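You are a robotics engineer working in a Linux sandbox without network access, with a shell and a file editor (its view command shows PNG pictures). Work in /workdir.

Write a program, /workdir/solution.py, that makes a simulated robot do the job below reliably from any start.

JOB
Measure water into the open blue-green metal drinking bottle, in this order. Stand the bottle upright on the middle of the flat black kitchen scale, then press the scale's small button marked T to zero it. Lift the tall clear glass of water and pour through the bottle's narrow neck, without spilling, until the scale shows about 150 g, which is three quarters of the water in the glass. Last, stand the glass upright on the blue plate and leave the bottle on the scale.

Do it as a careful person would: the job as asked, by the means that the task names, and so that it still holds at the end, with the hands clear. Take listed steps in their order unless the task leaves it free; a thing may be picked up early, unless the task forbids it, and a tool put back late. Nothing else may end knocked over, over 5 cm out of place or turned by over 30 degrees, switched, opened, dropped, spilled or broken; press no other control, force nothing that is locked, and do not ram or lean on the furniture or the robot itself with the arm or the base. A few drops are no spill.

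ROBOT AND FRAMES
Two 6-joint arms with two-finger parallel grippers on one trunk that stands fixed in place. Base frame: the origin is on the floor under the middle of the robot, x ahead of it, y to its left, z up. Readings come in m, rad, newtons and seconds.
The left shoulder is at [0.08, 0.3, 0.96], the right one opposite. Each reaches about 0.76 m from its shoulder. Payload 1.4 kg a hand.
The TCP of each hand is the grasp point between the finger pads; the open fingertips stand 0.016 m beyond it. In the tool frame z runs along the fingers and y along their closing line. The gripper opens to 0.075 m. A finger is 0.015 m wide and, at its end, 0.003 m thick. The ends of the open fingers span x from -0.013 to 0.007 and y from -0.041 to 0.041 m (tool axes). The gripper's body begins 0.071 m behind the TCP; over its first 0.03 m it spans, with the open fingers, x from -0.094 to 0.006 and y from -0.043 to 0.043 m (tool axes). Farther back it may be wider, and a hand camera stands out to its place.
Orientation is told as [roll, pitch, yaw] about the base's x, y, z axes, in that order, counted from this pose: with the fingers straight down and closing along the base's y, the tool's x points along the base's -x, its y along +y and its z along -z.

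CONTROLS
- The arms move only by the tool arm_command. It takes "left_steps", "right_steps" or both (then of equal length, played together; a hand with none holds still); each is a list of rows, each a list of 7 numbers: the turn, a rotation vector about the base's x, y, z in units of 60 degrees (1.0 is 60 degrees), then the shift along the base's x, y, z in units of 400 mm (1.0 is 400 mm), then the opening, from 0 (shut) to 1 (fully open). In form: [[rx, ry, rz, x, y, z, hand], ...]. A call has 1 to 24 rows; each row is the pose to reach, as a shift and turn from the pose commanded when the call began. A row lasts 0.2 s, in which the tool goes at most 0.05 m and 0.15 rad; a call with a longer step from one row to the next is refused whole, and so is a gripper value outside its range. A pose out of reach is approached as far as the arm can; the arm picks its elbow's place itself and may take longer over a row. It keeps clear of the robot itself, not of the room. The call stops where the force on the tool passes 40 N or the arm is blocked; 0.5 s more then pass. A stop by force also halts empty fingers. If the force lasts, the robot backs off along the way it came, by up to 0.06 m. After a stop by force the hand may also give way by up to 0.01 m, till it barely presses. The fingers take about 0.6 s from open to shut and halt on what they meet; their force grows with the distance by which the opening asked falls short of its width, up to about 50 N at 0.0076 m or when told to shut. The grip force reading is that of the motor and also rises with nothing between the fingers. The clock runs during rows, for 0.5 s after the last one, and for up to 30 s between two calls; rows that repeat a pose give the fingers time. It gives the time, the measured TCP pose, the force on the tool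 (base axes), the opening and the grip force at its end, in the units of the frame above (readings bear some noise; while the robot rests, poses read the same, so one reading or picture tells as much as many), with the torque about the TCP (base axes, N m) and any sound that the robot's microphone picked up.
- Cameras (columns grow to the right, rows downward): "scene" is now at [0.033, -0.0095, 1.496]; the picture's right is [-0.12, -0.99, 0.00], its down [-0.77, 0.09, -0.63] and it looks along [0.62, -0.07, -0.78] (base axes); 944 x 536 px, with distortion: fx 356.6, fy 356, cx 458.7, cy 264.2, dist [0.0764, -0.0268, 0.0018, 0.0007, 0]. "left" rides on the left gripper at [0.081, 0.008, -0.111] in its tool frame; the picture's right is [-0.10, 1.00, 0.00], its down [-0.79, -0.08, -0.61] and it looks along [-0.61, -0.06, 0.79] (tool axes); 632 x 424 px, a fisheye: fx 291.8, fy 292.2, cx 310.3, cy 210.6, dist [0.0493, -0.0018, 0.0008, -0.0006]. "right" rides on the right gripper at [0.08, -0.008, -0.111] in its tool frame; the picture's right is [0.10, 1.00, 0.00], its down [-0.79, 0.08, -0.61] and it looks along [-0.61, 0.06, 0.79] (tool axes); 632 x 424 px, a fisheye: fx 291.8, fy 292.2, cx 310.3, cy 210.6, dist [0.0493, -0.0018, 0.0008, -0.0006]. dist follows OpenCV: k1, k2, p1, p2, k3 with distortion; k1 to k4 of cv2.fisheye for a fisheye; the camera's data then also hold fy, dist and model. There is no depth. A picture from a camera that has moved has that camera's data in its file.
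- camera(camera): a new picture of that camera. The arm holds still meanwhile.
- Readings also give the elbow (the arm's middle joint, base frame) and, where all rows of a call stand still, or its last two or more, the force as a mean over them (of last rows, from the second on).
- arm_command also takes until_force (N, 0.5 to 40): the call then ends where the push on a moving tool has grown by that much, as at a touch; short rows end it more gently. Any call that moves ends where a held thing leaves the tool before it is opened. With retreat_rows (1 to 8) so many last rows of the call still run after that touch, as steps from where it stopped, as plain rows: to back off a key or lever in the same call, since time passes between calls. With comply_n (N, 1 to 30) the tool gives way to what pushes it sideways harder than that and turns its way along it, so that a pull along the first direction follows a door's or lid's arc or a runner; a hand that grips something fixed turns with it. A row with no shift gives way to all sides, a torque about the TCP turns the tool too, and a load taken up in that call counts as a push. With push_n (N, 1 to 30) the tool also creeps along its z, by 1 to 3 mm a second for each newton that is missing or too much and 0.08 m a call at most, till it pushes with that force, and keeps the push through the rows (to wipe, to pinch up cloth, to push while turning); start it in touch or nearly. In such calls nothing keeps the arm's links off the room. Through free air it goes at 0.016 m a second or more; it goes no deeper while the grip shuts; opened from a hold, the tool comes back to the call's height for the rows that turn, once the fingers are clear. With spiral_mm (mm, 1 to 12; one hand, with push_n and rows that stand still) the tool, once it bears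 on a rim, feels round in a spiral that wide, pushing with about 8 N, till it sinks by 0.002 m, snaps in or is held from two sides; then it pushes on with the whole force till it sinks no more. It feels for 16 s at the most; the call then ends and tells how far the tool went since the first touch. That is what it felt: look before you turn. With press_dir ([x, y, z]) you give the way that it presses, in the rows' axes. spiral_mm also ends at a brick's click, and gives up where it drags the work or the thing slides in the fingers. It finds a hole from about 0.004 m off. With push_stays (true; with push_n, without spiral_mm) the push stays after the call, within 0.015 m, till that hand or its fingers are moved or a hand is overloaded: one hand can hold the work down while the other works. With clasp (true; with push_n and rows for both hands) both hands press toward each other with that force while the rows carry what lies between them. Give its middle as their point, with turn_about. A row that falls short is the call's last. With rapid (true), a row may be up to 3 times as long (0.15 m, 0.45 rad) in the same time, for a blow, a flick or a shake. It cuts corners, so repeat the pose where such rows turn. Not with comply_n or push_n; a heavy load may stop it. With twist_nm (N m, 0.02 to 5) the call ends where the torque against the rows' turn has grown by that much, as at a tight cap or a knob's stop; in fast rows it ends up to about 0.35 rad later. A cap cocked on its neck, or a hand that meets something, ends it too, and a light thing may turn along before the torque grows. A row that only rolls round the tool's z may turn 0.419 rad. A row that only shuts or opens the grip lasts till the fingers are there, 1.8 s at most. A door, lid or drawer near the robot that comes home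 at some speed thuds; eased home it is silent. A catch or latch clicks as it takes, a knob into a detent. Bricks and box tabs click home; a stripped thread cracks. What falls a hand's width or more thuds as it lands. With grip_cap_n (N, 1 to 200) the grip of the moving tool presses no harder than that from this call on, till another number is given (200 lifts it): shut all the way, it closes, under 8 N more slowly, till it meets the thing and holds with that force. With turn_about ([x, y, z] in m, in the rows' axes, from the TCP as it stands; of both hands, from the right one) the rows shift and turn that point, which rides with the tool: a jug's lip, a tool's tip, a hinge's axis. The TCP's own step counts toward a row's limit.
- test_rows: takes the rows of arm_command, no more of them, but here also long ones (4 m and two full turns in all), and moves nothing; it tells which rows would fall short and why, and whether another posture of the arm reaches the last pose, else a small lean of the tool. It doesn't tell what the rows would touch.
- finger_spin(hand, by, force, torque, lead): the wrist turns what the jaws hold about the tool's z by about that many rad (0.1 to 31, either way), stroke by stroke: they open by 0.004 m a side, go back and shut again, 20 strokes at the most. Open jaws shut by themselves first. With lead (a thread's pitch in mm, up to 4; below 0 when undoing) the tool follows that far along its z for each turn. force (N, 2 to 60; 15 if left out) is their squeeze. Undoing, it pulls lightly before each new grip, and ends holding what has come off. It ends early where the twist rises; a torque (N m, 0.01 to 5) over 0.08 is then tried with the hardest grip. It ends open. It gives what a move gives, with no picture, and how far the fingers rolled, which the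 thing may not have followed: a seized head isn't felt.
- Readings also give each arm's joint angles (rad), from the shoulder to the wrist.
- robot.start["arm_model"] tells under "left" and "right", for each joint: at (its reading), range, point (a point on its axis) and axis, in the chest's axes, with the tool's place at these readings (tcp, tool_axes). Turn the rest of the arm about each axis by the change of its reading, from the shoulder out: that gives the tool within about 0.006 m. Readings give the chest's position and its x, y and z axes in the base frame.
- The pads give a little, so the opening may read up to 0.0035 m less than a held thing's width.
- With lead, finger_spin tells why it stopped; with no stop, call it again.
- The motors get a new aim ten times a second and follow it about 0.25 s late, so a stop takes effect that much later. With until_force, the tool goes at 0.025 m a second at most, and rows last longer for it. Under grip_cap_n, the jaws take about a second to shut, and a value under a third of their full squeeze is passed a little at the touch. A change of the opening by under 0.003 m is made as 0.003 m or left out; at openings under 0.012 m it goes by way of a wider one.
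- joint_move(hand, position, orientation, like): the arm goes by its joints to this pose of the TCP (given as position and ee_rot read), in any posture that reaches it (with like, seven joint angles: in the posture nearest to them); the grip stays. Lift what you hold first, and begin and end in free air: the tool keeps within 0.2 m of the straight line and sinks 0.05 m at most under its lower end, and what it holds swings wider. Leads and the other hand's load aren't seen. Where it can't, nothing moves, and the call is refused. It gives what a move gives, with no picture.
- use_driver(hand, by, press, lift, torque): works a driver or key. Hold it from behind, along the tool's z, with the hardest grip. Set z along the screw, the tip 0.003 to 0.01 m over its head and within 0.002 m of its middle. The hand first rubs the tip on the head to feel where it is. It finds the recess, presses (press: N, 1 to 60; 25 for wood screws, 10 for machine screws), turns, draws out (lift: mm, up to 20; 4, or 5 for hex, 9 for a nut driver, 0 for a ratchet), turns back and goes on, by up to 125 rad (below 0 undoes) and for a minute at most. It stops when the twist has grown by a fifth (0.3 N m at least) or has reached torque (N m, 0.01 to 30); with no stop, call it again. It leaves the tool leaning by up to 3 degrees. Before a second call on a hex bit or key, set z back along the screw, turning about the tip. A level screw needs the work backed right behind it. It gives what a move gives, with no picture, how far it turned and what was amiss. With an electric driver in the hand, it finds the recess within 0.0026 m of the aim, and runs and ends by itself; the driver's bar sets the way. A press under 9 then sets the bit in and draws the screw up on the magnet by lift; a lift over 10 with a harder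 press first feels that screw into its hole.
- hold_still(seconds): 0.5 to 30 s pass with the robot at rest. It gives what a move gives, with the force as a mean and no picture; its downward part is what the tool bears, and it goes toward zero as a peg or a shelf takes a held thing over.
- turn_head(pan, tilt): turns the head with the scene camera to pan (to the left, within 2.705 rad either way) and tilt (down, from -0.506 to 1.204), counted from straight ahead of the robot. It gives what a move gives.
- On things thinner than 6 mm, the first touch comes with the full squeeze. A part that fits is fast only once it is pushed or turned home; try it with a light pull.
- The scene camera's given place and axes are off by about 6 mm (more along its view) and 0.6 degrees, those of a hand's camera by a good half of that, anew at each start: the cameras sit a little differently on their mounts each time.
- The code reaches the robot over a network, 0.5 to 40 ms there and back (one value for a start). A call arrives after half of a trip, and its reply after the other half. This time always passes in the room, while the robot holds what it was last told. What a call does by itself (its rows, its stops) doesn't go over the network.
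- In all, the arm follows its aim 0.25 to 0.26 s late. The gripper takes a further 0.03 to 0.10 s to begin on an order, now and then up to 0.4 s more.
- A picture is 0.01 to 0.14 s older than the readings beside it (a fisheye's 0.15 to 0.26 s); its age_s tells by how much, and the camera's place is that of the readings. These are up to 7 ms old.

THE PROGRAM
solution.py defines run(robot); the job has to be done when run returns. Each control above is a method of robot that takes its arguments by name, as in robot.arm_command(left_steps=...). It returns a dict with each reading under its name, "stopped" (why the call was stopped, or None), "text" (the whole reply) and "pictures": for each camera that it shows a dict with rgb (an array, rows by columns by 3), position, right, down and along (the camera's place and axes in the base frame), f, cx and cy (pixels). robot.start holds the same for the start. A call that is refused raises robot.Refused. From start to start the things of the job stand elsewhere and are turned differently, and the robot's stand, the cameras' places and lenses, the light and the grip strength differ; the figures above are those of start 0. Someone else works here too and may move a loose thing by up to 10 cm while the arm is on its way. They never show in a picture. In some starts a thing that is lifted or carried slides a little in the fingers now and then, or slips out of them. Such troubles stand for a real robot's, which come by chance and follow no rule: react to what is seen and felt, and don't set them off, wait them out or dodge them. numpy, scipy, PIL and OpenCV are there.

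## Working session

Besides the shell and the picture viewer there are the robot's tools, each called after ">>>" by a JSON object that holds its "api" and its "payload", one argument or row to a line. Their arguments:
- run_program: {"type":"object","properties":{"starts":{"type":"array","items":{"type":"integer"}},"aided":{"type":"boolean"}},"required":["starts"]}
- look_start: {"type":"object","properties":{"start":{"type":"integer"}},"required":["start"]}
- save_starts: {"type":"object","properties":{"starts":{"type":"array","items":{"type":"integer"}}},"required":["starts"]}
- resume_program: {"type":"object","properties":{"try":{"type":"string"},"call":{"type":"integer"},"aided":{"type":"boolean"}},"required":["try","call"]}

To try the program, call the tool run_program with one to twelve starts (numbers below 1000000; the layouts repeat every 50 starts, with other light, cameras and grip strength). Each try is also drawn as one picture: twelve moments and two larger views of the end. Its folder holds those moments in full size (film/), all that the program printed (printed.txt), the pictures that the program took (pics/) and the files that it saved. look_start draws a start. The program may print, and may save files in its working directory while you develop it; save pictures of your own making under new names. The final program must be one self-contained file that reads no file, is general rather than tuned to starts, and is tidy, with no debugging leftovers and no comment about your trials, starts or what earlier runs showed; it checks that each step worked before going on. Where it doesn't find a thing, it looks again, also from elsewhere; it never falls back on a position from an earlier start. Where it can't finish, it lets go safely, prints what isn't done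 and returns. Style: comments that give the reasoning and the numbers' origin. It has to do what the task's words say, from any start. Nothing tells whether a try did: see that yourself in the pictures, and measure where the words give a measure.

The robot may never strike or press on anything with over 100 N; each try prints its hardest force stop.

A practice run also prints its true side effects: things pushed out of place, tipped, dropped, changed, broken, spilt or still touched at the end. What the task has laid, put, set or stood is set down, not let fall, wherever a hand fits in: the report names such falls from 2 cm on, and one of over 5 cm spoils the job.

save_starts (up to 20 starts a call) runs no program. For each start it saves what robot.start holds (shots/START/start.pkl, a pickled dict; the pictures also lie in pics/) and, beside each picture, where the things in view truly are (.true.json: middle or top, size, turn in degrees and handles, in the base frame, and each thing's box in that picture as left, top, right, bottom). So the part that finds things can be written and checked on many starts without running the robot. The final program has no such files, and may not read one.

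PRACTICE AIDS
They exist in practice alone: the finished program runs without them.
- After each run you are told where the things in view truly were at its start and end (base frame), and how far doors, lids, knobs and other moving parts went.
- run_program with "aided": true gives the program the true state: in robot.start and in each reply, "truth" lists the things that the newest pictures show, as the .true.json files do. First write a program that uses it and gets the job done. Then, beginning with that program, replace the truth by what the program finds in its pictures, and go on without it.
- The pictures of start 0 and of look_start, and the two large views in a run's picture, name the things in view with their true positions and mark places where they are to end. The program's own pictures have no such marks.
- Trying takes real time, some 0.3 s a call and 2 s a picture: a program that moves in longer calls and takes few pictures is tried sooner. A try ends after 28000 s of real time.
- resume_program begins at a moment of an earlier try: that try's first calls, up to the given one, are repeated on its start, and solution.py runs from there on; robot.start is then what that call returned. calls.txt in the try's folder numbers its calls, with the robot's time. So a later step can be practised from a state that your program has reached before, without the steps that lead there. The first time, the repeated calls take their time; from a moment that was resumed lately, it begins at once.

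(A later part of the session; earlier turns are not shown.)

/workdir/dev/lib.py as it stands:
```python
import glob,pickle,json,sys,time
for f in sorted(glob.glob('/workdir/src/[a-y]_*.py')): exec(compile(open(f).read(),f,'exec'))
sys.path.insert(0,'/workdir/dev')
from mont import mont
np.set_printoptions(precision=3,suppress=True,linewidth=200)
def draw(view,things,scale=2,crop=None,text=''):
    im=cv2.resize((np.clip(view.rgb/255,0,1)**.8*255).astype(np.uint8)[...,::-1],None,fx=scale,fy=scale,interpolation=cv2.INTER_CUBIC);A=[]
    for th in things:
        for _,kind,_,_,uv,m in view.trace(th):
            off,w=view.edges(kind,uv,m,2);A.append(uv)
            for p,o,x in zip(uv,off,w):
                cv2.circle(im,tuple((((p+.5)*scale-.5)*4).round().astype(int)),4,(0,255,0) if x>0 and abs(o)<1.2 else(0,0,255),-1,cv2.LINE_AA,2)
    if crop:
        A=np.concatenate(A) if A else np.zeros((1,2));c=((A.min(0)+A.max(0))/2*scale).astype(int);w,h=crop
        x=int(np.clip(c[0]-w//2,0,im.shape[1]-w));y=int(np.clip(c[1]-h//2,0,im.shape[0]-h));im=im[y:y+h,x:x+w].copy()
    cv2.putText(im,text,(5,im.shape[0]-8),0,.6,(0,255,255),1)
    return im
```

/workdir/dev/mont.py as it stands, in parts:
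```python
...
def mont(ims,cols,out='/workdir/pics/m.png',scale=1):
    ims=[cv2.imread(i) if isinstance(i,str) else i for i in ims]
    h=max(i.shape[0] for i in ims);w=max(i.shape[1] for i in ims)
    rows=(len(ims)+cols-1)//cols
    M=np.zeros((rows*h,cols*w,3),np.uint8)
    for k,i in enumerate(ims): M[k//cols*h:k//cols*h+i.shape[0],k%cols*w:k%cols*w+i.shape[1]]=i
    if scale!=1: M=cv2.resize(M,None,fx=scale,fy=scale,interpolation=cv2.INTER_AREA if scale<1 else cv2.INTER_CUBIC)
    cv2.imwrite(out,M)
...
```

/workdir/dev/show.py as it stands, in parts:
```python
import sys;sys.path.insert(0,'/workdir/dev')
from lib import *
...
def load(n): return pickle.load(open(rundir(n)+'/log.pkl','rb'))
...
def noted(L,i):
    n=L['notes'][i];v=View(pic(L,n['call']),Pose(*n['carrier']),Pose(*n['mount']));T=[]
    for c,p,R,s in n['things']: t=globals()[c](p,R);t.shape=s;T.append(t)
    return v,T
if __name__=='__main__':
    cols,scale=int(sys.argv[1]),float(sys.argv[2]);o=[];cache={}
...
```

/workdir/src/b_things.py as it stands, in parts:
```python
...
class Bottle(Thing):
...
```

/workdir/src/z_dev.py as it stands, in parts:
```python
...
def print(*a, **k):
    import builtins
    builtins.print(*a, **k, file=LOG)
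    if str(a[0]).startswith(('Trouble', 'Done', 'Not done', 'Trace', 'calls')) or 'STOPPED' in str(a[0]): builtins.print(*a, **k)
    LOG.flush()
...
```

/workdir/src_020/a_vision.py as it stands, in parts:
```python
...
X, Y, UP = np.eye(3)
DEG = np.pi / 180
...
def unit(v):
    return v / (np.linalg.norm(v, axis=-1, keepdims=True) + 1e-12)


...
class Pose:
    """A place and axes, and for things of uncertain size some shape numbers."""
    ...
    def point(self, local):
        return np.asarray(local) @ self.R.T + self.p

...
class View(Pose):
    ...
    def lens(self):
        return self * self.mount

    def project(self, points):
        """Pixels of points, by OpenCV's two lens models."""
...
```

>>> {"api": "run_program", "payload": {
  "starts": [1,2,3,5,7,9,10,11],
  "aided": true
}}

```text
start 1: the program ran to its end; ended at 238 s after 270 calls; force stops 0; side effects: none; picture: runs/024_start1/film.png
truly, at the start (base frame, m): drinking bottle middle [0.445, 0.139, 1.007], turned -58.0 degrees; kitchen scale pan top [0.598, -0.05, 0.928], turned -90.0 degrees; kitchen scale tare button middle [0.494, -0.105, 0.929], slid to -0.0 (shut 0.0, open 0.002); tall glass middle [0.555, -0.313, 0.985], turned 174.0 degrees; side plate middle [0.705, -0.24, 0.92], turned -90.0 degrees; dishwasher power button middle [0.377, 0.188, 0.771], slid to -0.0 (shut 0.0, open 0.002); dishwasher start button middle [0.377, -0.152, 0.771], slid to -0.0 (shut 0.0, open 0.002); dishwasher program dial middle [0.368, 0.128, 0.777], turned to 0.0 degrees (shut 0.0, open 240.0); steel scourer middle [0.58, -0.4, 0.926]; kitchen scale middle [0.58, -0.05, 0.919], turned -90.0 degrees; side plate middle [0.735, 0.21, 0.92], turned -90.0 degrees;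 teaspoon middle [0.7, -0.37, 0.917], turned -5.0 degrees
truly, at the end (base frame, m): drinking bottle middle [0.602, -0.051, 1.025], turned -68.0 degrees; kitchen scale pan top [0.598, -0.05, 0.928], turned -90.0 degrees; kitchen scale tare button middle [0.494, -0.105, 0.929], slid to -0.0 (shut 0.0, open 0.002); tall glass middle [0.708, -0.246, 0.991], turned -176.0 degrees; side plate middle [0.705, -0.24, 0.92], turned -90.0 degrees; steel scourer middle [0.58, -0.4, 0.926]; dishwasher power button middle [0.377, 0.188, 0.771], slid to -0.0 (shut 0.0, open 0.002); mug middle [0.5, -0.718, 0.957], turned -90.0 degrees; dishwasher start button middle [0.377, -0.152, 0.771], slid to -0.0 (shut 0.0, open 0.002); dishwasher program dial middle [0.368, 0.128, 0.777], turned to 0.0 degrees (shut 0.0, open 240.0)
truly, parts that move: kitchen scale tare button slides from 0 (shut) to 2 (open) mm: -0 at the start, -0 to 0.6 on the way, -0 at the end; dishwasher power button slides from 0 (shut) to 2 (open) mm: -0 at the start, -0 to -0 on the way, -0 at the end; dishwasher start button slides from 0 (shut) to 2 (open) mm: -0 at the start, -0 to -0 on the way, -0 at the end; dishwasher program dial turns from 0 (shut) to 240 (open) degrees: 0 at the start, 0 to 0 on the way, 0 at the end; top drawer slides from 0 (shut) to 475 (open) mm: 0 at the start, 0 to 0 on the way, 0 at the end; wall cupboard light button slides from 0 (shut) to 2 (open) mm: -0 at the start, -0 to -0 on the way, -0 at the end
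Done: the scale shows 149 g.
calls 271 wall 1224 began 14:03:38 ended 14:24:41

start 2: the program ran to its end; ended at 242 s after 273 calls; force stops 0; side effects: none; picture: runs/024_start2/film.png
truly, at the start (base frame, m): drinking bottle middle [0.514, 0.194, 1.007], turned 92.0 degrees; kitchen scale pan top [0.598, -0.05, 0.928], turned -90.0 degrees; kitchen scale tare button middle [0.494, -0.105, 0.929], slid to -0.0 (shut 0.0, open 0.002); tall glass middle [0.435, -0.269, 0.985], turned 23.0 degrees; side plate middle [0.705, -0.24, 0.92], turned -90.0 degrees; dishwasher power button middle [0.377, 0.188, 0.771], slid to -0.0 (shut 0.0, open 0.002); dishwasher program dial middle [0.368, 0.128, 0.777], turned to 0.0 degrees (shut 0.0, open 240.0); dishwasher start button middle [0.377, -0.152, 0.771], slid to -0.0 (shut 0.0, open 0.002); steel scourer middle [0.58, -0.4, 0.926]; top drawer middle [0.586, -0.61, 0.778], slid to 0.0 (shut 0.0, open 0.475); mug middle [0.5, -0.718, 0.957], turned -90.0 degrees; kitchen scale middle [0.58, -0.05, 0.919], turned -90.0 degrees; dish brush middle [0.67, -0.52, 0.93], turned -90.0 degrees; teaspoon middle [0.7, -0.37, 0.917], turned -5.0 degrees; side plate middle [0.735, 0.21, 0.92], turned -90.0 degrees; second drawer middle [0.586, -0.61, 0.634], slid to 0.0 (shut 0.0, open 0.475)
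truly, at the end (base frame, m): drinking bottle middle [0.607, -0.053, 1.025], turned 72.0 degrees; kitchen scale pan top [0.598, -0.05, 0.928], turned -90.0 degrees; kitchen scale tare button middle [0.494, -0.105, 0.929], slid to -0.0 (shut 0.0, open 0.002); tall glass middle [0.711, -0.244, 0.991], turned 25.0 degrees; side plate middle [0.705, -0.24, 0.92], turned -90.0 degrees; steel scourer middle [0.58, -0.4, 0.926]; dishwasher power button middle [0.377, 0.188, 0.771], slid to -0.0 (shut 0.0, open 0.002); dishwasher start button middle [0.377, -0.152, 0.771], slid to -0.0 (shut 0.0, open 0.002); mug middle [0.5, -0.718, 0.957], turned -90.0 degrees; dishwasher program dial middle [0.368, 0.128, 0.777], turned to 0.0 degrees (shut 0.0, open 240.0)
truly, parts that move: kitchen scale tare button slides from 0 (shut) to 2 (open) mm: -0 at the start, -0 to 0.5 on the way, -0 at the end; dishwasher power button slides from 0 (shut) to 2 (open) mm: -0 at the start, -0 to -0 on the way, -0 at the end; dishwasher program dial turns from 0 (shut) to 240 (open) degrees: 0 at the start, 0 to 0 on the way, 0 at the end; dishwasher start button slides from 0 (shut) to 2 (open) mm: -0 at the start, -0 to -0 on the way, -0 at the end; top drawer slides from 0 (shut) to 475 (open) mm: 0 at the start, 0 to 0 on the way, 0 at the end; second drawer slides from 0 (shut) to 475 (open) mm: 0 at the start, 0 to 0 on the way, 0 at the end; wall cupboard light button slides from 0 (shut) to 2 (open) mm: -0 at the start, -0 to -0 on the way, -0 at the end
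Done: the scale shows 149 g.
calls 274 wall 1277 began 14:03:39 ended 14:25:36

start 3: the program ran to its end; ended at 236 s after 262 calls; force stops 0; side effects: none; picture: runs/024_start3/film.png
truly, at the start (base frame, m): drinking bottle middle [0.51, 0.147, 1.007], turned 121.0 degrees; kitchen scale pan top [0.598, -0.05, 0.928], turned -90.0 degrees; kitchen scale tare button middle [0.494, -0.105, 0.929], slid to -0.0 (shut 0.0, open 0.002); tall glass middle [0.516, -0.24, 0.985], turned -137.0 degrees; side plate middle [0.705, -0.24, 0.92], turned -90.0 degrees; dishwasher power button middle [0.377, 0.188, 0.771], slid to -0.0 (shut 0.0, open 0.002); dishwasher start button middle [0.377, -0.152, 0.771], slid to -0.0 (shut 0.0, open 0.002); dishwasher program dial middle [0.368, 0.128, 0.777], turned to 0.0 degrees (shut 0.0, open 240.0); steel scourer middle [0.58, -0.4, 0.926]; kitchen scale middle [0.58, -0.05, 0.919], turned -90.0 degrees; side plate middle [0.735, 0.21, 0.92], turned -90.0 degrees; teaspoon middle [0.7, -0.37, 0.917], turned -5.0 degrees
truly, at the end (base frame, m): drinking bottle middle [0.602, -0.05, 1.025], turned 108.0 degrees; kitchen scale pan top [0.598, -0.05, 0.928], turned -90.0 degrees; kitchen scale tare button middle [0.494, -0.105, 0.929], slid to -0.0 (shut 0.0, open 0.002); tall glass middle [0.71, -0.243, 0.991], turned -137.0 degrees; side plate middle [0.705, -0.24, 0.92], turned -90.0 degrees; steel scourer middle [0.58, -0.4, 0.926]; dishwasher power button middle [0.377, 0.188, 0.771], slid to -0.0 (shut 0.0, open 0.002); mug middle [0.5, -0.718, 0.957], turned -90.0 degrees; dishwasher program dial middle [0.368, 0.128, 0.777], turned to 0.0 degrees (shut 0.0, open 240.0); dishwasher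 start button middle [0.377, -0.152, 0.771], slid to -0.0 (shut 0.0, open 0.002)
truly, parts that move: kitchen scale tare button slides from 0 (shut) to 2 (open) mm: -0 at the start, -0 to 1.2 on the way, -0 at the end; dishwasher power button slides from 0 (shut) to 2 (open) mm: -0 at the start, -0 to -0 on the way, -0 at the end; dishwasher start button slides from 0 (shut) to 2 (open) mm: -0 at the start, -0 to -0 on the way, -0 at the end; dishwasher program dial turns from 0 (shut) to 240 (open) degrees: 0 at the start, 0 to 0 on the way, 0 at the end; wall cupboard light button slides from 0 (shut) to 2 (open) mm: -0 at the start, -0 to -0 on the way, -0 at the end
Done: the scale shows 147 g.
calls 263 wall 1195 began 14:04:28 ended 14:25:00

start 5: the program ran to its end; ended at 228 s after 256 calls; force stops 0; side effects: none; picture: runs/024_start5/film.png
truly, at the start (base frame, m): drinking bottle middle [0.55, 0.27, 1.007], turned -133.0 degrees; kitchen scale pan top [0.598, 0.05, 0.928], turned -90.0 degrees; kitchen scale tare button middle [0.494, -0.005, 0.929], slid to -0.0 (shut 0.0, open 0.002); tall glass middle [0.462, -0.167, 0.985], turned -160.0 degrees; side plate middle [0.705, -0.14, 0.92], turned -90.0 degrees; dishwasher program dial middle [0.368, 0.228, 0.777], turned to 0.0 degrees (shut 0.0, open 240.0); dishwasher power button middle [0.377, 0.288, 0.771], slid to -0.0 (shut 0.0, open 0.002); dishwasher start button middle [0.377, -0.052, 0.771], slid to -0.0 (shut 0.0, open 0.002); steel scourer middle [0.58, -0.3, 0.926]; kitchen scale middle [0.58, 0.05, 0.919], turned -90.0 degrees; top drawer middle [0.586, -0.51, 0.778], slid to 0.0 (shut 0.0, open 0.475); mug middle [0.5, -0.618, 0.957], turned -90.0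 degrees; dish brush middle [0.67, -0.42, 0.93], turned -90.0 degrees; teaspoon middle [0.7, -0.27, 0.917], turned -5.0 degrees; dishwasher door middle [0.414, 0.188, 0.467], turned to -0.0 degrees (shut 0.0, open 88.0); side plate middle [0.735, 0.31, 0.92], turned -90.0 degrees
truly, at the end (base frame, m): drinking bottle middle [0.604, 0.048, 1.025], turned -156.0 degrees; kitchen scale pan top [0.598, 0.05, 0.928], turned -90.0 degrees; kitchen scale tare button middle [0.494, -0.005, 0.929], slid to -0.0 (shut 0.0, open 0.002); tall glass middle [0.726, -0.134, 0.991], turned -165.0 degrees; side plate middle [0.705, -0.14, 0.92], turned -90.0 degrees; dishwasher power button middle [0.377, 0.288, 0.771], slid to -0.0 (shut 0.0, open 0.002); mug middle [0.5, -0.618, 0.957], turned -90.0 degrees; dishwasher program dial middle [0.368, 0.228, 0.777], turned to 0.0 degrees (shut 0.0, open 240.0); steel scourer middle [0.58, -0.3, 0.926]; tumbler middle [0.46, -0.72, 0.956], turned -90.0 degrees
truly, parts that move: kitchen scale tare button slides from 0 (shut) to 2 (open) mm: -0 at the start, -0 to 1.3 on the way, -0 at the end; dishwasher program dial turns from 0 (shut) to 240 (open) degrees: 0 at the start, 0 to 0 on the way, 0 at the end; dishwasher power button slides from 0 (shut) to 2 (open) mm: -0 at the start, -0 to -0 on the way, -0 at the end; dishwasher start button slides from 0 (shut) to 2 (open) mm: -0 at the start, -0 to -0 on the way, -0 at the end; top drawer slides from 0 (shut) to 475 (open) mm: 0 at the start, 0 to 0 on the way, 0 at the end; dishwasher door turns from 0 (shut) to 88 (open) degrees: -0 at the start, -0 to -0 on the way, -0 at the end; wall cupboard light button slides from 0 (shut) to 2 (open) mm: -0 at the start, -0 to -0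 on the way, -0 at the end
Done: the scale shows 150 g.
calls 257 wall 1208 began 14:03:37 ended 14:24:26

start 7: the program ran to its end; ended at 231 s after 253 calls; force stops 0; side effects: spilled 5 ml or g; something was spilt; picture: runs/024_start7/film.png
truly, at the start (base frame, m): drinking bottle middle [0.58, 0.225, 1.007], turned -100.0 degrees; kitchen scale pan top [0.698, 0.05, 0.928], turned -90.0 degrees; kitchen scale tare button middle [0.594, -0.005, 0.929], slid to -0.0 (shut 0.0, open 0.002); tall glass middle [0.638, -0.145, 0.985], turned 36.0 degrees; side plate middle [0.805, -0.14, 0.92], turned -90.0 degrees; dishwasher power button middle [0.477, 0.288, 0.771], slid to -0.0 (shut 0.0, open 0.002); dishwasher program dial middle [0.468, 0.228, 0.777], turned to 0.0 degrees (shut 0.0, open 240.0); dishwasher start button middle [0.477, -0.052, 0.771], slid to -0.0 (shut 0.0, open 0.002); steel scourer middle [0.68, -0.3, 0.926]; top drawer middle [0.686, -0.51, 0.778], slid to 0.0 (shut 0.0, open 0.475); mug middle [0.6, -0.618, 0.957], turned -90.0 degrees; kitchen scale middle [0.68, 0.05, 0.919], turned -90.0 degrees; dish brush middle [0.77, -0.42, 0.93], turned -90.0 degrees; teaspoon middle [0.8, -0.27, 0.917], turned -5.0 degrees; second drawer middle [0.686, -0.51, 0.634], slid to 0.0 (shut 0.0, open 0.475); side plate middle [0.835, 0.31, 0.92], turned -90.0 degrees
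truly, at the end (base frame, m): drinking bottle middle [0.688, 0.039, 1.025], turned -115.0 degrees; kitchen scale pan top [0.698, 0.05, 0.928], turned -90.0 degrees; kitchen scale tare button middle [0.594, -0.005, 0.929], slid to -0.0 (shut 0.0, open 0.002); tall glass middle [0.771, -0.144, 0.991], turned 40.0 degrees; side plate middle [0.805, -0.14, 0.92], turned -90.0 degrees; dishwasher power button middle [0.477, 0.288, 0.771], slid to -0.0 (shut 0.0, open 0.002); dishwasher program dial middle [0.468, 0.228, 0.777], turned to 0.0 degrees (shut 0.0, open 240.0); mug middle [0.6, -0.618, 0.957], turned -90.0 degrees
truly, parts that move: kitchen scale tare button slides from 0 (shut) to 2 (open) mm: -0 at the start, -0 to 0.6 on the way, -0 at the end; dishwasher power button slides from 0 (shut) to 2 (open) mm: -0 at the start, -0 to -0 on the way, -0 at the end; dishwasher program dial turns from 0 (shut) to 240 (open) degrees: 0 at the start, 0 to 0 on the way, 0 at the end; dishwasher start button slides from 0 (shut) to 2 (open) mm: -0 at the start, -0 to -0 on the way, -0 at the end; top drawer slides from 0 (shut) to 475 (open) mm: 0 at the start, 0 to 0 on the way, 0 at the end; second drawer slides from 0 (shut) to 475 (open) mm: 0 at the start, 0 to 0 on the way, 0 at the end; wall cupboard light button slides from 0 (shut) to 2 (open) mm: -0 at the start, -0 to -0 on the way, -0 at the end
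Done: the scale shows 148 g.
calls 254 wall 1223 began 14:04:26 ended 14:25:30

start 9: the program ran to its end; ended at 230 s after 255 calls; force stops 0; side effects: none; picture: runs/024_start9/film.png
truly, at the start (base frame, m): drinking bottle middle [0.548, 0.202, 1.007], turned 104.0 degrees; kitchen scale pan top [0.598, -0.05, 0.928], turned -90.0 degrees; kitchen scale tare button middle [0.494, -0.105, 0.929], slid to -0.0 (shut 0.0, open 0.002); tall glass middle [0.49, -0.252, 0.985], turned 144.0 degrees; side plate middle [0.705, -0.24, 0.92], turned -90.0 degrees; dishwasher start button middle [0.377, -0.152, 0.771], slid to -0.0 (shut 0.0, open 0.002); dishwasher power button middle [0.377, 0.188, 0.771], slid to -0.0 (shut 0.0, open 0.002); dishwasher program dial middle [0.368, 0.128, 0.777], turned to 0.0 degrees (shut 0.0, open 240.0); steel scourer middle [0.58, -0.4, 0.926]; kitchen scale middle [0.58, -0.05, 0.919], turned -90.0 degrees; teaspoon middle [0.7, -0.37, 0.917], turned -5.0 degrees; side plate middle [0.735, 0.21, 0.92], turned -90.0 degrees
truly, at the end (base frame, m): drinking bottle middle [0.603, -0.046, 1.025], turned 83.0 degrees; kitchen scale pan top [0.598, -0.05, 0.928], turned -90.0 degrees; kitchen scale tare button middle [0.494, -0.105, 0.929], slid to -0.0 (shut 0.0, open 0.002); tall glass middle [0.716, -0.235, 0.991], turned 144.0 degrees; side plate middle [0.705, -0.24, 0.92], turned -90.0 degrees; steel scourer middle [0.58, -0.4, 0.926]; dishwasher power button middle [0.377, 0.188, 0.771], slid to -0.0 (shut 0.0, open 0.002); mug middle [0.5, -0.718, 0.957], turned -90.0 degrees; dishwasher start button middle [0.377, -0.152, 0.771], slid to -0.0 (shut 0.0, open 0.002); dishwasher program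 dial middle [0.368, 0.128, 0.777], turned to 0.0 degrees (shut 0.0, open 240.0)
truly, parts that move: kitchen scale tare button slides from 0 (shut) to 2 (open) mm: -0 at the start, -0 to 1.3 on the way, -0 at the end; dishwasher start button slides from 0 (shut) to 2 (open) mm: -0 at the start, -0 to -0 on the way, -0 at the end; dishwasher power button slides from 0 (shut) to 2 (open) mm: -0 at the start, -0 to -0 on the way, -0 at the end; dishwasher program dial turns from 0 (shut) to 240 (open) degrees: 0 at the start, 0 to 0 on the way, 0 at the end; wall cupboard light button slides from 0 (shut) to 2 (open) mm: -0 at the start, -0 to -0 on the way, -0 at the end
Done: the scale shows 147 g.
calls 256 wall 1140 began 14:03:35 ended 14:23:11

start 10: the program ran to its end; ended at 243 s after 279 calls; force stops 0; side effects: none; picture: runs/024_start10/film.png
truly, at the start (base frame, m): drinking bottle middle [0.458, 0.117, 1.007], turned 26.0 degrees; kitchen scale pan top [0.598, -0.1, 0.928], turned -90.0 degrees; kitchen scale tare button middle [0.494, -0.155, 0.929], slid to -0.0 (shut 0.0, open 0.002); tall glass middle [0.395, -0.254, 0.985], turned 157.0 degrees; side plate middle [0.705, -0.29, 0.92], turned -90.0 degrees; dishwasher power button middle [0.377, 0.138, 0.771], slid to -0.0 (shut 0.0, open 0.002); dishwasher program dial middle [0.368, 0.078, 0.777], turned to 0.0 degrees (shut 0.0, open 240.0); dishwasher start button middle [0.377, -0.202, 0.771], slid to -0.0 (shut 0.0, open 0.002); steel scourer middle [0.58, -0.45, 0.926]; kitchen scale middle [0.58, -0.1, 0.919], turned -90.0 degrees; top drawer middle [0.586, -0.66, 0.778], slid to 0.0 (shut 0.0, open 0.475); teaspoon middle [0.7, -0.42, 0.917], turned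 -5.0 degrees; mug middle [0.5, -0.768, 0.957], turned -90.0 degrees; dish brush middle [0.67, -0.57, 0.93], turned -90.0 degrees; side plate middle [0.735, 0.16, 0.92], turned -90.0 degrees
truly, at the end (base frame, m): drinking bottle middle [0.601, -0.099, 1.025], turned 14.0 degrees; kitchen scale pan top [0.598, -0.1, 0.928], turned -90.0 degrees; kitchen scale tare button middle [0.494, -0.155, 0.929], slid to -0.0 (shut 0.0, open 0.002); tall glass middle [0.718, -0.293, 0.991], turned 151.0 degrees; side plate middle [0.705, -0.29, 0.92], turned -90.0 degrees; steel scourer middle [0.58, -0.45, 0.926]; dishwasher start button middle [0.377, -0.202, 0.771], slid to -0.0 (shut 0.0, open 0.002); dishwasher power button middle [0.377, 0.138, 0.771], slid to -0.0 (shut 0.0, open 0.002)
truly, parts that move: kitchen scale tare button slides from 0 (shut) to 2 (open) mm: -0 at the start, -0 to -0 on the way, -0 at the end; dishwasher power button slides from 0 (shut) to 2 (open) mm: -0 at the start, -0 to -0 on the way, -0 at the end; dishwasher program dial turns from 0 (shut) to 240 (open) degrees: 0 at the start, 0 to 0 on the way, 0 at the end; dishwasher start button slides from 0 (shut) to 2 (open) mm: -0 at the start, -0 to -0 on the way, -0 at the end; top drawer slides from 0 (shut) to 475 (open) mm: 0 at the start, 0 to 0 on the way, 0 at the end; wall cupboard light button slides from 0 (shut) to 2 (open) mm: -0 at the start, -0 to -0 on the way, -0 at the end
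Done: the scale shows 148 g.
calls 280 wall 1239 began 14:04:26 ended 14:25:47

start 11: the program ran to its end; ended at 232 s after 266 calls; force stops 0; side effects: none; picture: runs/024_start11/film.png
truly, at the start (base frame, m): drinking bottle middle [0.444, 0.243, 1.007], turned 105.0 degrees; kitchen scale pan top [0.548, -0.05, 0.928], turned -90.0 degrees; kitchen scale tare button middle [0.444, -0.105, 0.929], slid to -0.0 (shut 0.0, open 0.002); tall glass middle [0.387, -0.282, 0.985], turned -107.0 degrees; side plate middle [0.655, -0.24, 0.92], turned -90.0 degrees; dishwasher power button middle [0.327, 0.188, 0.771], slid to -0.0 (shut 0.0, open 0.002); dishwasher program dial middle [0.318, 0.128, 0.777], turned to 0.0 degrees (shut 0.0, open 240.0); steel scourer middle [0.53, -0.4, 0.926]; mug middle [0.45, -0.718, 0.957], turned -90.0 degrees; dish brush middle [0.62, -0.52, 0.93], turned -90.0 degrees; side plate middle [0.685, 0.21, 0.92], turned -90.0 degrees; tumbler middle [0.41, -0.82, 0.956], turned -90.0 degrees; dishwasher start button middle [0.327, -0.152, 0.771], slid to -0.0 (shut 0.0, open 0.002); top drawer middle [0.536, -0.61, 0.778], slid to 0.0 (shut 0.0, open 0.475); kitchen scale middle [0.53, -0.05, 0.919], turned -90.0 degrees
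truly, at the end (base frame, m): drinking bottle middle [0.55, -0.049, 1.025], turned 78.0 degrees; kitchen scale pan top [0.548, -0.05, 0.928], turned -90.0 degrees; kitchen scale tare button middle [0.444, -0.105, 0.929], slid to -0.0 (shut 0.0, open 0.002); tall glass middle [0.665, -0.24, 0.991], turned -103.0 degrees; side plate middle [0.655, -0.24, 0.92], turned -90.0 degrees; steel scourer middle [0.53, -0.4, 0.926]; dishwasher power button middle [0.327, 0.188, 0.771], slid to -0.0 (shut 0.0, open 0.002); mug middle [0.45, -0.718, 0.957], turned -90.0 degrees; dishwasher start button middle [0.327, -0.152, 0.771], slid to -0.0 (shut 0.0, open 0.002); dish brush middle [0.62, -0.52, 0.93], turned -90.0 degrees; dishwasher program dial middle [0.318, 0.128, 0.777], turned to 0.0 degrees (shut 0.0, open 240.0); teaspoon middle [0.65, -0.37, 0.917], turned -5.0 degrees; kitchen scale middle [0.53, -0.05, 0.919], turned -90.0 degrees
truly, parts that move: kitchen scale tare button slides from 0 (shut) to 2 (open) mm: -0 at the start, -0 to 1.3 on the way, -0 at the end; dishwasher power button slides from 0 (shut) to 2 (open) mm: -0 at the start, -0 to -0 on the way, -0 at the end; dishwasher program dial turns from 0 (shut) to 240 (open) degrees: 0 at the start, 0 to 0 on the way, 0 at the end; dishwasher start button slides from 0 (shut) to 2 (open) mm: -0 at the start, -0 to -0 on the way, -0 at the end; top drawer slides from 0 (shut) to 475 (open) mm: 0 at the start, 0 to 0 on the way, 0 at the end; wall cupboard light button slides from 0 (shut) to 2 (open) mm: -0 at the start, -0 to -0 on the way, -0 at the end
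Done: the scale shows 149 g.
calls 267 wall 1183 began 14:04:24 ended 14:24:46
```

```bash
cd /workdir && sed -n '/^pour/,$p' runs/024_start7/notes.txt | cut -c1-160 | sed -n '1,75p' | grep -v "weigh.*gl" ; grep weigh runs/024_start7/notes.txt | awk '{printf "%s:%s ",$2,$4}'; echo; grep -A6 "^press" runs/024_start10/notes.txt | cut -c1-150;  grep -m2 weigh runs/024_start10/notes.txt; head -2 runs/024_start7/notes.txt
```

```text
pour [  0. -10.] 1.85
29 c105 grip [] gl[5.1 4.7 2.6] (0.5, 0.39, -2.5)
30 c111 grip [] gl[6.3 2.5 4.9]t0.0/1 (0.41, 0.29, -3.0)
31 c112 sight [0.84,0.0] err[12.1 7.4 -7.4][-0.3 1.9 -1.4] bo[8.2 2.9 0.5] gl[7.4 4.4 1.8]t1.0/1
32 c117 grip [] gl[6.1 6.2 1.6]t13.2/13 (0.48, 0.37, -2.0)
33 c121 grip [] gl[7.5 4.7 -1.2]t24.8/25 (0.44, 0.2, -3.5)
34 c122 sight [0.95,0.39] err[10.8 4.8 -8.7][-0.1 1.8 -1.7] bo[8.2 2.9 0.5] gl[5.8 2. -2.2]t24.7/25
35 c127 grip [] gl[6.4 0.5 -4.2]t38.0/38 (0.58, 0.58, 0.0)
36 c130 grip [] gl[6.8 0.4 -3.8]t44.8/45 (0.52, 0.52, -0.5)
37 c131 sight [0.94,0.52] err[9.3 3.9 -8.5][0.1 1.3 -1.9] bo[8.2 2.9 0.5] gl[5.4 -0.8 -2.9]t44.9/45
38 c135 grip [] gl[4.6 -1.9 -2.6]t56.7/57 (0.56, 0.56, 0.5)
39 c136 sight [0.82,0.4] err[10.2 4.2 -9.5][0.5 1.3 -2.1] bo[8.2 2.9 0.5] gl[5.2 -1.7 -3.4]t56.3/57
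 tilt 60.0/60.3 miss[-1.1  0.   1.2] 40 c139 grip [] gl[7.5 -2.3 -0.7]t60.3/60 (0.58, 0.18, -3.0)
 tilt 63.0/62.5 miss[ 0.5  0.1 -0.9] 42 c142 grip [] gl[8.2 -1.3 -1.5]t62.5/62 (0.53, 0.53, 0.0)
 tilt 65.0/65.2 miss[ 0.1  1.  -3.6] 44 c145 grip [] gl[7.8 -2.7 0.3]t65.2/65 (0.58, 0.58, 0.0)
 tilt 67.0/66.7 miss[ 0.6 -0.9  1.3] 46 c148 grip [] gl[8.1 -1.9 -1.2]t66.7/66 (0.65, 0.65, 0.0)
 tilt 69.0/68.9 miss[-0.4 -0.1  2.5] 48 c151 grip [] gl[8.4 -3.8 -1.5]t68.9/69 (0.67, 0.67, 0.0)
 tilt 71.0/71.4 miss[ 0.7  0.1 -1. ] 50 c154 grip [] gl[8.5 -3.1 -1. ]t71.4/71 (0.72, 0.72, 0.0)
 tilt 73.0/73.1 miss[ 0.4 -0.3  0.8] 52 c157 grip [] gl[7.5 -1.7 -2.4]t73.1/73 (0.74, 0.74, 0.0)
 tilt 75.0/74.7 miss[ 0.  -0.1 -0.2] 54 c160 grip [] gl[8. -2.6 -0.9]t74.7/75 (0.77, 0.77, 0.0)
 tilt 77.0/77.3 miss[-0.7  0.2  1.9] 56 c163 grip [] gl[7.4 -2.9 -2. ]t77.3/77 (0.78, 0.78, 0.0)
58 c165 sight [0.57,0.48] err[10.6 3.2 -10.4][0.6 1.6 -2.7] bo[8.2 2.9 0.5] gl[7.2 -3.9 -2.6]t77.2/77
 tilt 79.0/79.1 miss[-1.2  0.1  0.5] 64 c172 grip [] gl[7.6 -4.4 -1.9]t79.1/79 (0.82, 0.82, 0.0)
66 c174 sight [0.45,0.5] err[10.7 2.3 -10.3][0.6 1.7 -3. ] bo[8.2 2.9 0.5] gl[7.3 -5.5 -1.8]t79.0/79
 tilt 81.0/80.8 miss[-0.8 -0.1  3.9] 69 c178 grip [] gl[8.1 -6.8 -1.9]t80.8/81 (0.78, 0.78, 0.0)
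71 c180 LOST [0.44,0.52] err[10.8 2.2 -10.3][0.6 1.8 -3. ] bo[8.2 2.9 0.5] gl[8.1 -6.8 -1.9]t80.8/81
 tilt 82.4/82.2 miss[-0.5 -0.6  0.5] 74 c184 grip [] gl[7.9 -5.9 -2.2]t82.2/82 (0.77, 0.77, 0.0)
76 c186 sight [0.47,0.55] err[11.1 2.9 -10.1][0.6 1.8 -2.9] bo[8.2 2.9 0.5] gl[8. -5.3 -2. ]t82.2/82
79 c197 grip [] gl[8.4 -5.4 -3.8]t55.6/55 (0.55, 0.55, 0.0)
80 c200 grip [] gl[7.9 -4.7 -5.3]t54.2/54 (0.64, 0.64, 0.0)
81 c208 grip [] gl[9.1 -2.3 -4.1]t29.4/29 (0.42, 0.17, -4.0)
82 c211 grip [] gl[9.1 -1.1 -5.1]t29.5/29 (0.37, 0.37, -0.5)
83 c219 grip [] gl[9.6 -0.1 -4.7]t3.9/4 (0.47, 0.47, -1.0)
84 c221 grip [] gl[9.2 -0.4 -4.3]t0.1/4 (0.46, 0.46, -1.5)
86 c223 follow [0.73,0.29] bl[8.1 3.2 0. ]
87 c229 grip [] gl[8.7 -0.6 -5.6]t0.0/4 (0.51, 0.51, 0.0)
88 c233 grip [] gl[8.5 -1.9 -5.6]t0.2/4 (0.42, 0.42, 0.5)
89 c234 follow [0.56,0.19] bl[8.9 3.1 0. ]
90 c236 grip [] gl[6.7 0.1 -4.7]t0.1/4 (0.44, 0.44, 0.5)
 sank [6, 0, -2, -1] 
91 c253 survey [[0.9,0.15],[0.96,0.17],[0.96],[0.96,0.42]] bl[8. 2.9 0. ] bo[8.6 2.9 0.5] gl[6.9 2.8 0. ]
Done: the scale shows 148 g.
calls 254 wall 1223 began 14:04:26 ended 14:25:30
c77:[0.0] c140:[0.0] c143:[0.0] c146:[0.0] c149:[9.0] c152:[22.0] c155:[40.0] c158:[57.0] c161:[74.0] c164:[95.0] c166:[103.0] c167:[107.0] c168:[110.0] c169:[113.0] c170:[115.0] c173:[115.0] c175:[120.0] c176:[122.0] c179:[129.0] c181:[134.0] c182:[136.0] c185:[141.0] c187:[146.0] c188:[148.0] c222:[148.0] 
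press [ 0. 40.  0.] 0.36
16 c58 follow [0.49,0.28] sc[-5.1 8.1 0. ]
17 c61 sight [0.74,0.8] err[-1. 13.5 -11.5][2.8 0.5 0.9] sc[-4.9 8. 0. ] bo[-7.6 9.3 0.5]
18 c63 sight [0.62,0.61] err[-1.2 13.6 -11.6][2.9 0.7 0.7] sc[-4.9 8. 0. ] bo[-8.2 9.1 0.5]
 sank [17, 11, 8, 7, 5, 3] click
watch 0.05
19 c76 sight [0.93,0.75] err[ 1.5 4.2 -12.5][1.4 1.1 0.8] bo[-5.3 8.1 0.5] sc[-3.9 7.9 0. ]
20 c77 weigh [0.0] sc[-4.9 8. 0. ]
47 c154 weigh [0.0] gl[-12.3 3.2 -0.3]t59.3/57
left mount 0.97 [ 2.4 -2.  -4.2] [-0.2 -0.2  0.1]
right mount 0.94 [ 2.9 -3.5 -2.1] [ 0.  -0.1 -0. ]
```

```bash
cd /workdir && cat > dev/lip.py <<'E'
import sys;sys.path.insert(0,'/workdir/dev')
from show import *
def watchpose(L,i):
    """left view refitted on the bottle"""
    v,T=noted(L,i);b=[n for n in L['notes'][:i] if n['tag']=='sight' and n['things'][0][0]=='Bottle'][-1]['things'][0];B=Bottle(b[1],b[2]);return v,T[0],B
def lipview(L,i,W=310,H=330,mm=.3,tag=''):
    v,S,B=watchpose(L,i);c=B.point(.195*UP);d=unit((c-v.lens.p)*[1,1,0]);r=np.cross(d,UP)
    gx,gy=np.meshgrid((np.arange(W)-W*.4)*mm/1000,(H*.62-np.arange(H))*mm/1000)
    im=cv2.remap(v.rgb,v.project(c+gx[...,None]*r+gy[...,None]*UP).astype(np.float32),None,cv2.INTER_CUBIC)
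    im=(np.clip(im/255,0,1)**.7*255).astype(np.uint8)[...,::-1].copy()
    for x in(-22.3,0,22.3): cv2.drawMarker(im,(int(W*.4+x/mm),int(H*.62)),(0,0,255),0,6)
    cv2.putText(im,f"{tag} c{L['notes'][i]['call']}",(5,20),0,.6,(0,0,255),1);return im
if __name__=='__main__':
    o=[]
    for a in sys.argv[2:]:
        run,cs=a.split(':');L=load(run);W=[i for i,n in enumerate(L['notes']) if n['tag']=='weigh']
        o+=[lipview(L,W[int(c)],tag=run) for c in cs.split(',')]
    mont(o,int(sys.argv[1]))
E
python3 dev/lip.py 5 24s7:4,6,8,9,15,16,18,19,21,22 24s3:5,7,9,15,18
```

```text
(no output)
```

View /workdir/pics/m.png

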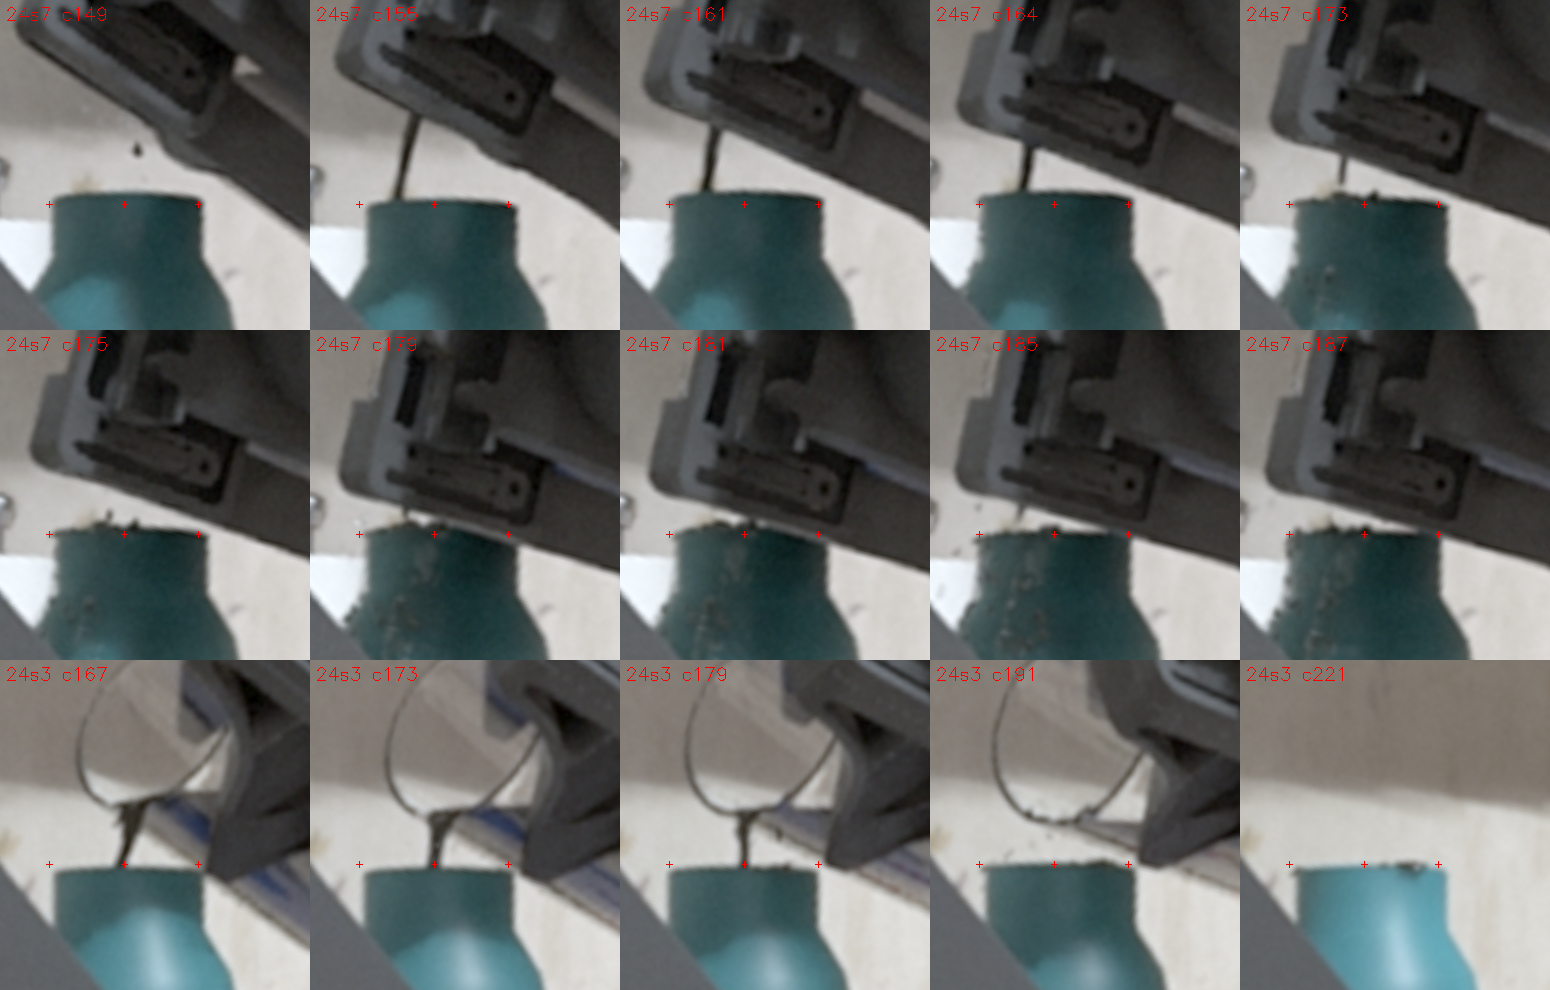

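```bash
cd /workdir && cat > dev/liptrue.py <<'E'
import sys;sys.path.insert(0,'/workdir/dev')
from show import *
np.set_printoptions(precision=1,suppress=True,linewidth=200)
def tr(L,k,name): 
    T=[t for t in L['calls'][k][2].get('truth',[]) if t['name']==name];return T[0] if T else None
def lips(L):
    out=[]
    for i,n in enumerate(L['notes']):
        if n['tag']=='grip' and n['cam']=='right':
            g=Pose(*n['things'][0][1:3]);t=tr(L,n['call'],'tall glass');b=tr(L,n['call'],'drinking bottle')
            if not t or not b: continue
            B=[m for m in L['notes'][:i] if m['tag']=='sight' and m['things'][0][0]=='Bottle'][-1]['things'][0][1]
            ax=g.R[:,2];left=unit(ax*[1,1,0]);ahead=np.cross(left,UP);down=unit(-UP+ax*ax[2]);F=np.array([ahead,left,UP])
            est=g.point(.15*UP)+.031*down-(B+.195*UP);true=np.array(t['centre'])+.075*ax+.031*down-(np.array(b['centre'])+.0975*UP)
            out.append((n['call'],g.tilt/DEG,t.get('tilt'),F@est*1000,F@true*1000,t))
    return out
if __name__=='__main__':
  for run in sys.argv[1:]:
    O=lips(load(run));o=run.ljust(6);top=np.argmax([x[1] for x in O])
    for want in(45,57,67,73,77,81):
        c=min(O[:top+1],key=lambda x:abs(x[1]-want));o+=f' {want}:'+str(np.round(c[4]-c[3]).astype(int)).replace('  ',' ').replace('[ ','[').ljust(11)
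    print(o,'true@75',np.mean([x[4] for x in O if x[1]>66],0))
  print(O[top][5])
E
python3 dev/liptrue.py 20s17 23s0 23s4 23s8 23s32 24s1 24s2 24s3 24s5 24s7 24s9 24s10 24s11
```

```text
20s17  45:[5 10 0]    57:[7 11 4]    67:[7 7 2]     73:[8 7 1]     77:[8 10 0]    81:[10 9 -2]   true@75 [ 7.6  2.3 16.9]
23s0   45:[2 1 3]     57:[3 3 2]     67:[4 2 2]     73:[4 3 1]     77:[4 3 1]     81:[6 5 3]     true@75 [ 4.6 -2.6 31.4]
23s4   45:[-1 3 1]    57:[1 2 1]     67:[2 2 1]     73:[3 2 5]     77:[3 2 1]     81:[1 3 0]     true@75 [ 2.8 -3.3 19.7]
23s8   45:[1 -2 -2]   57:[1 -2 2]    67:[1 -1 1]    73:[1 -1 2]    77:[1 -1 3]    81:[2 0 2]     true@75 [ 1.9 -6.7 19.3]
23s32  45:[0 6 7]     57:[2 5 1]     67:[3 3 1]     73:[3 3 1]     77:[3 3 3]     81:[2 4 0]     true@75 [ 2.4 -1.9 27.1]
24s1   45:[1 -1 0]    57:[2 0 1]     67:[2 -1 1]    73:[3 0 1]     77:[3 0 2]     81:[3 0 1]     true@75 [ 2.6 -5.  19.6]
24s2   45:[1 1 2]     57:[2 2 1]     67:[3 2 2]     73:[3 2 2]     77:[3 1 2]     81:[4 2 1]     true@75 [ 2.7 -3.1 20.6]
24s3   45:[3 3 0]     57:[3 2 1]     67:[4 -1 1]    73:[4 -1 2]    77:[4 -1 2]    81:[6 3 0]     true@75 [ 4.1 -5.2 20.1]
24s5   45:[2 2 6]     57:[4 4 5]     67:[5 3 1]     73:[5 3 0]     77:[5 3 0]     81:[5 7 1]     true@75 [ 5.  -1.  21.4]
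24s7   45:[2 1 4]     57:[5 2 3]     67:[2 4 2]     73:[3 4 3]     77:[3 5 2]     81:[5 8 2]     true@75 [ 3.6  0.3 32.7]
24s9   45:[-3 3 3]    57:[1 3 3]     67:[0 1 1]     73:[1 2 2]     77:[1 1 2]     81:[2 2 0]     true@75 [ 1.2 -3.5 21.3]
24s10  45:[4 3 1]     57:[8 7 0]     67:[8 2 0]     73:[9 2 0]     77:[9 2 0]     81:[10 4 -1]   true@75 [ 8.5 -2.4 17.6]
24s11  45:[1 3 3]     57:[2 2 3]     67:[4 3 0]     73:[4 3 0]     77:[4 3 0]     81:[3 2 1]     true@75 [ 3.7 -2.  18.3]
{'name': 'tall glass', 'centre': [0.591, -0.122, 1.157], 'size': [0.064, 0.062, 0.15], 'yaw': -28.0, 'tilt': 82, 'foot_top_z': [1.111, 1.202]}
```

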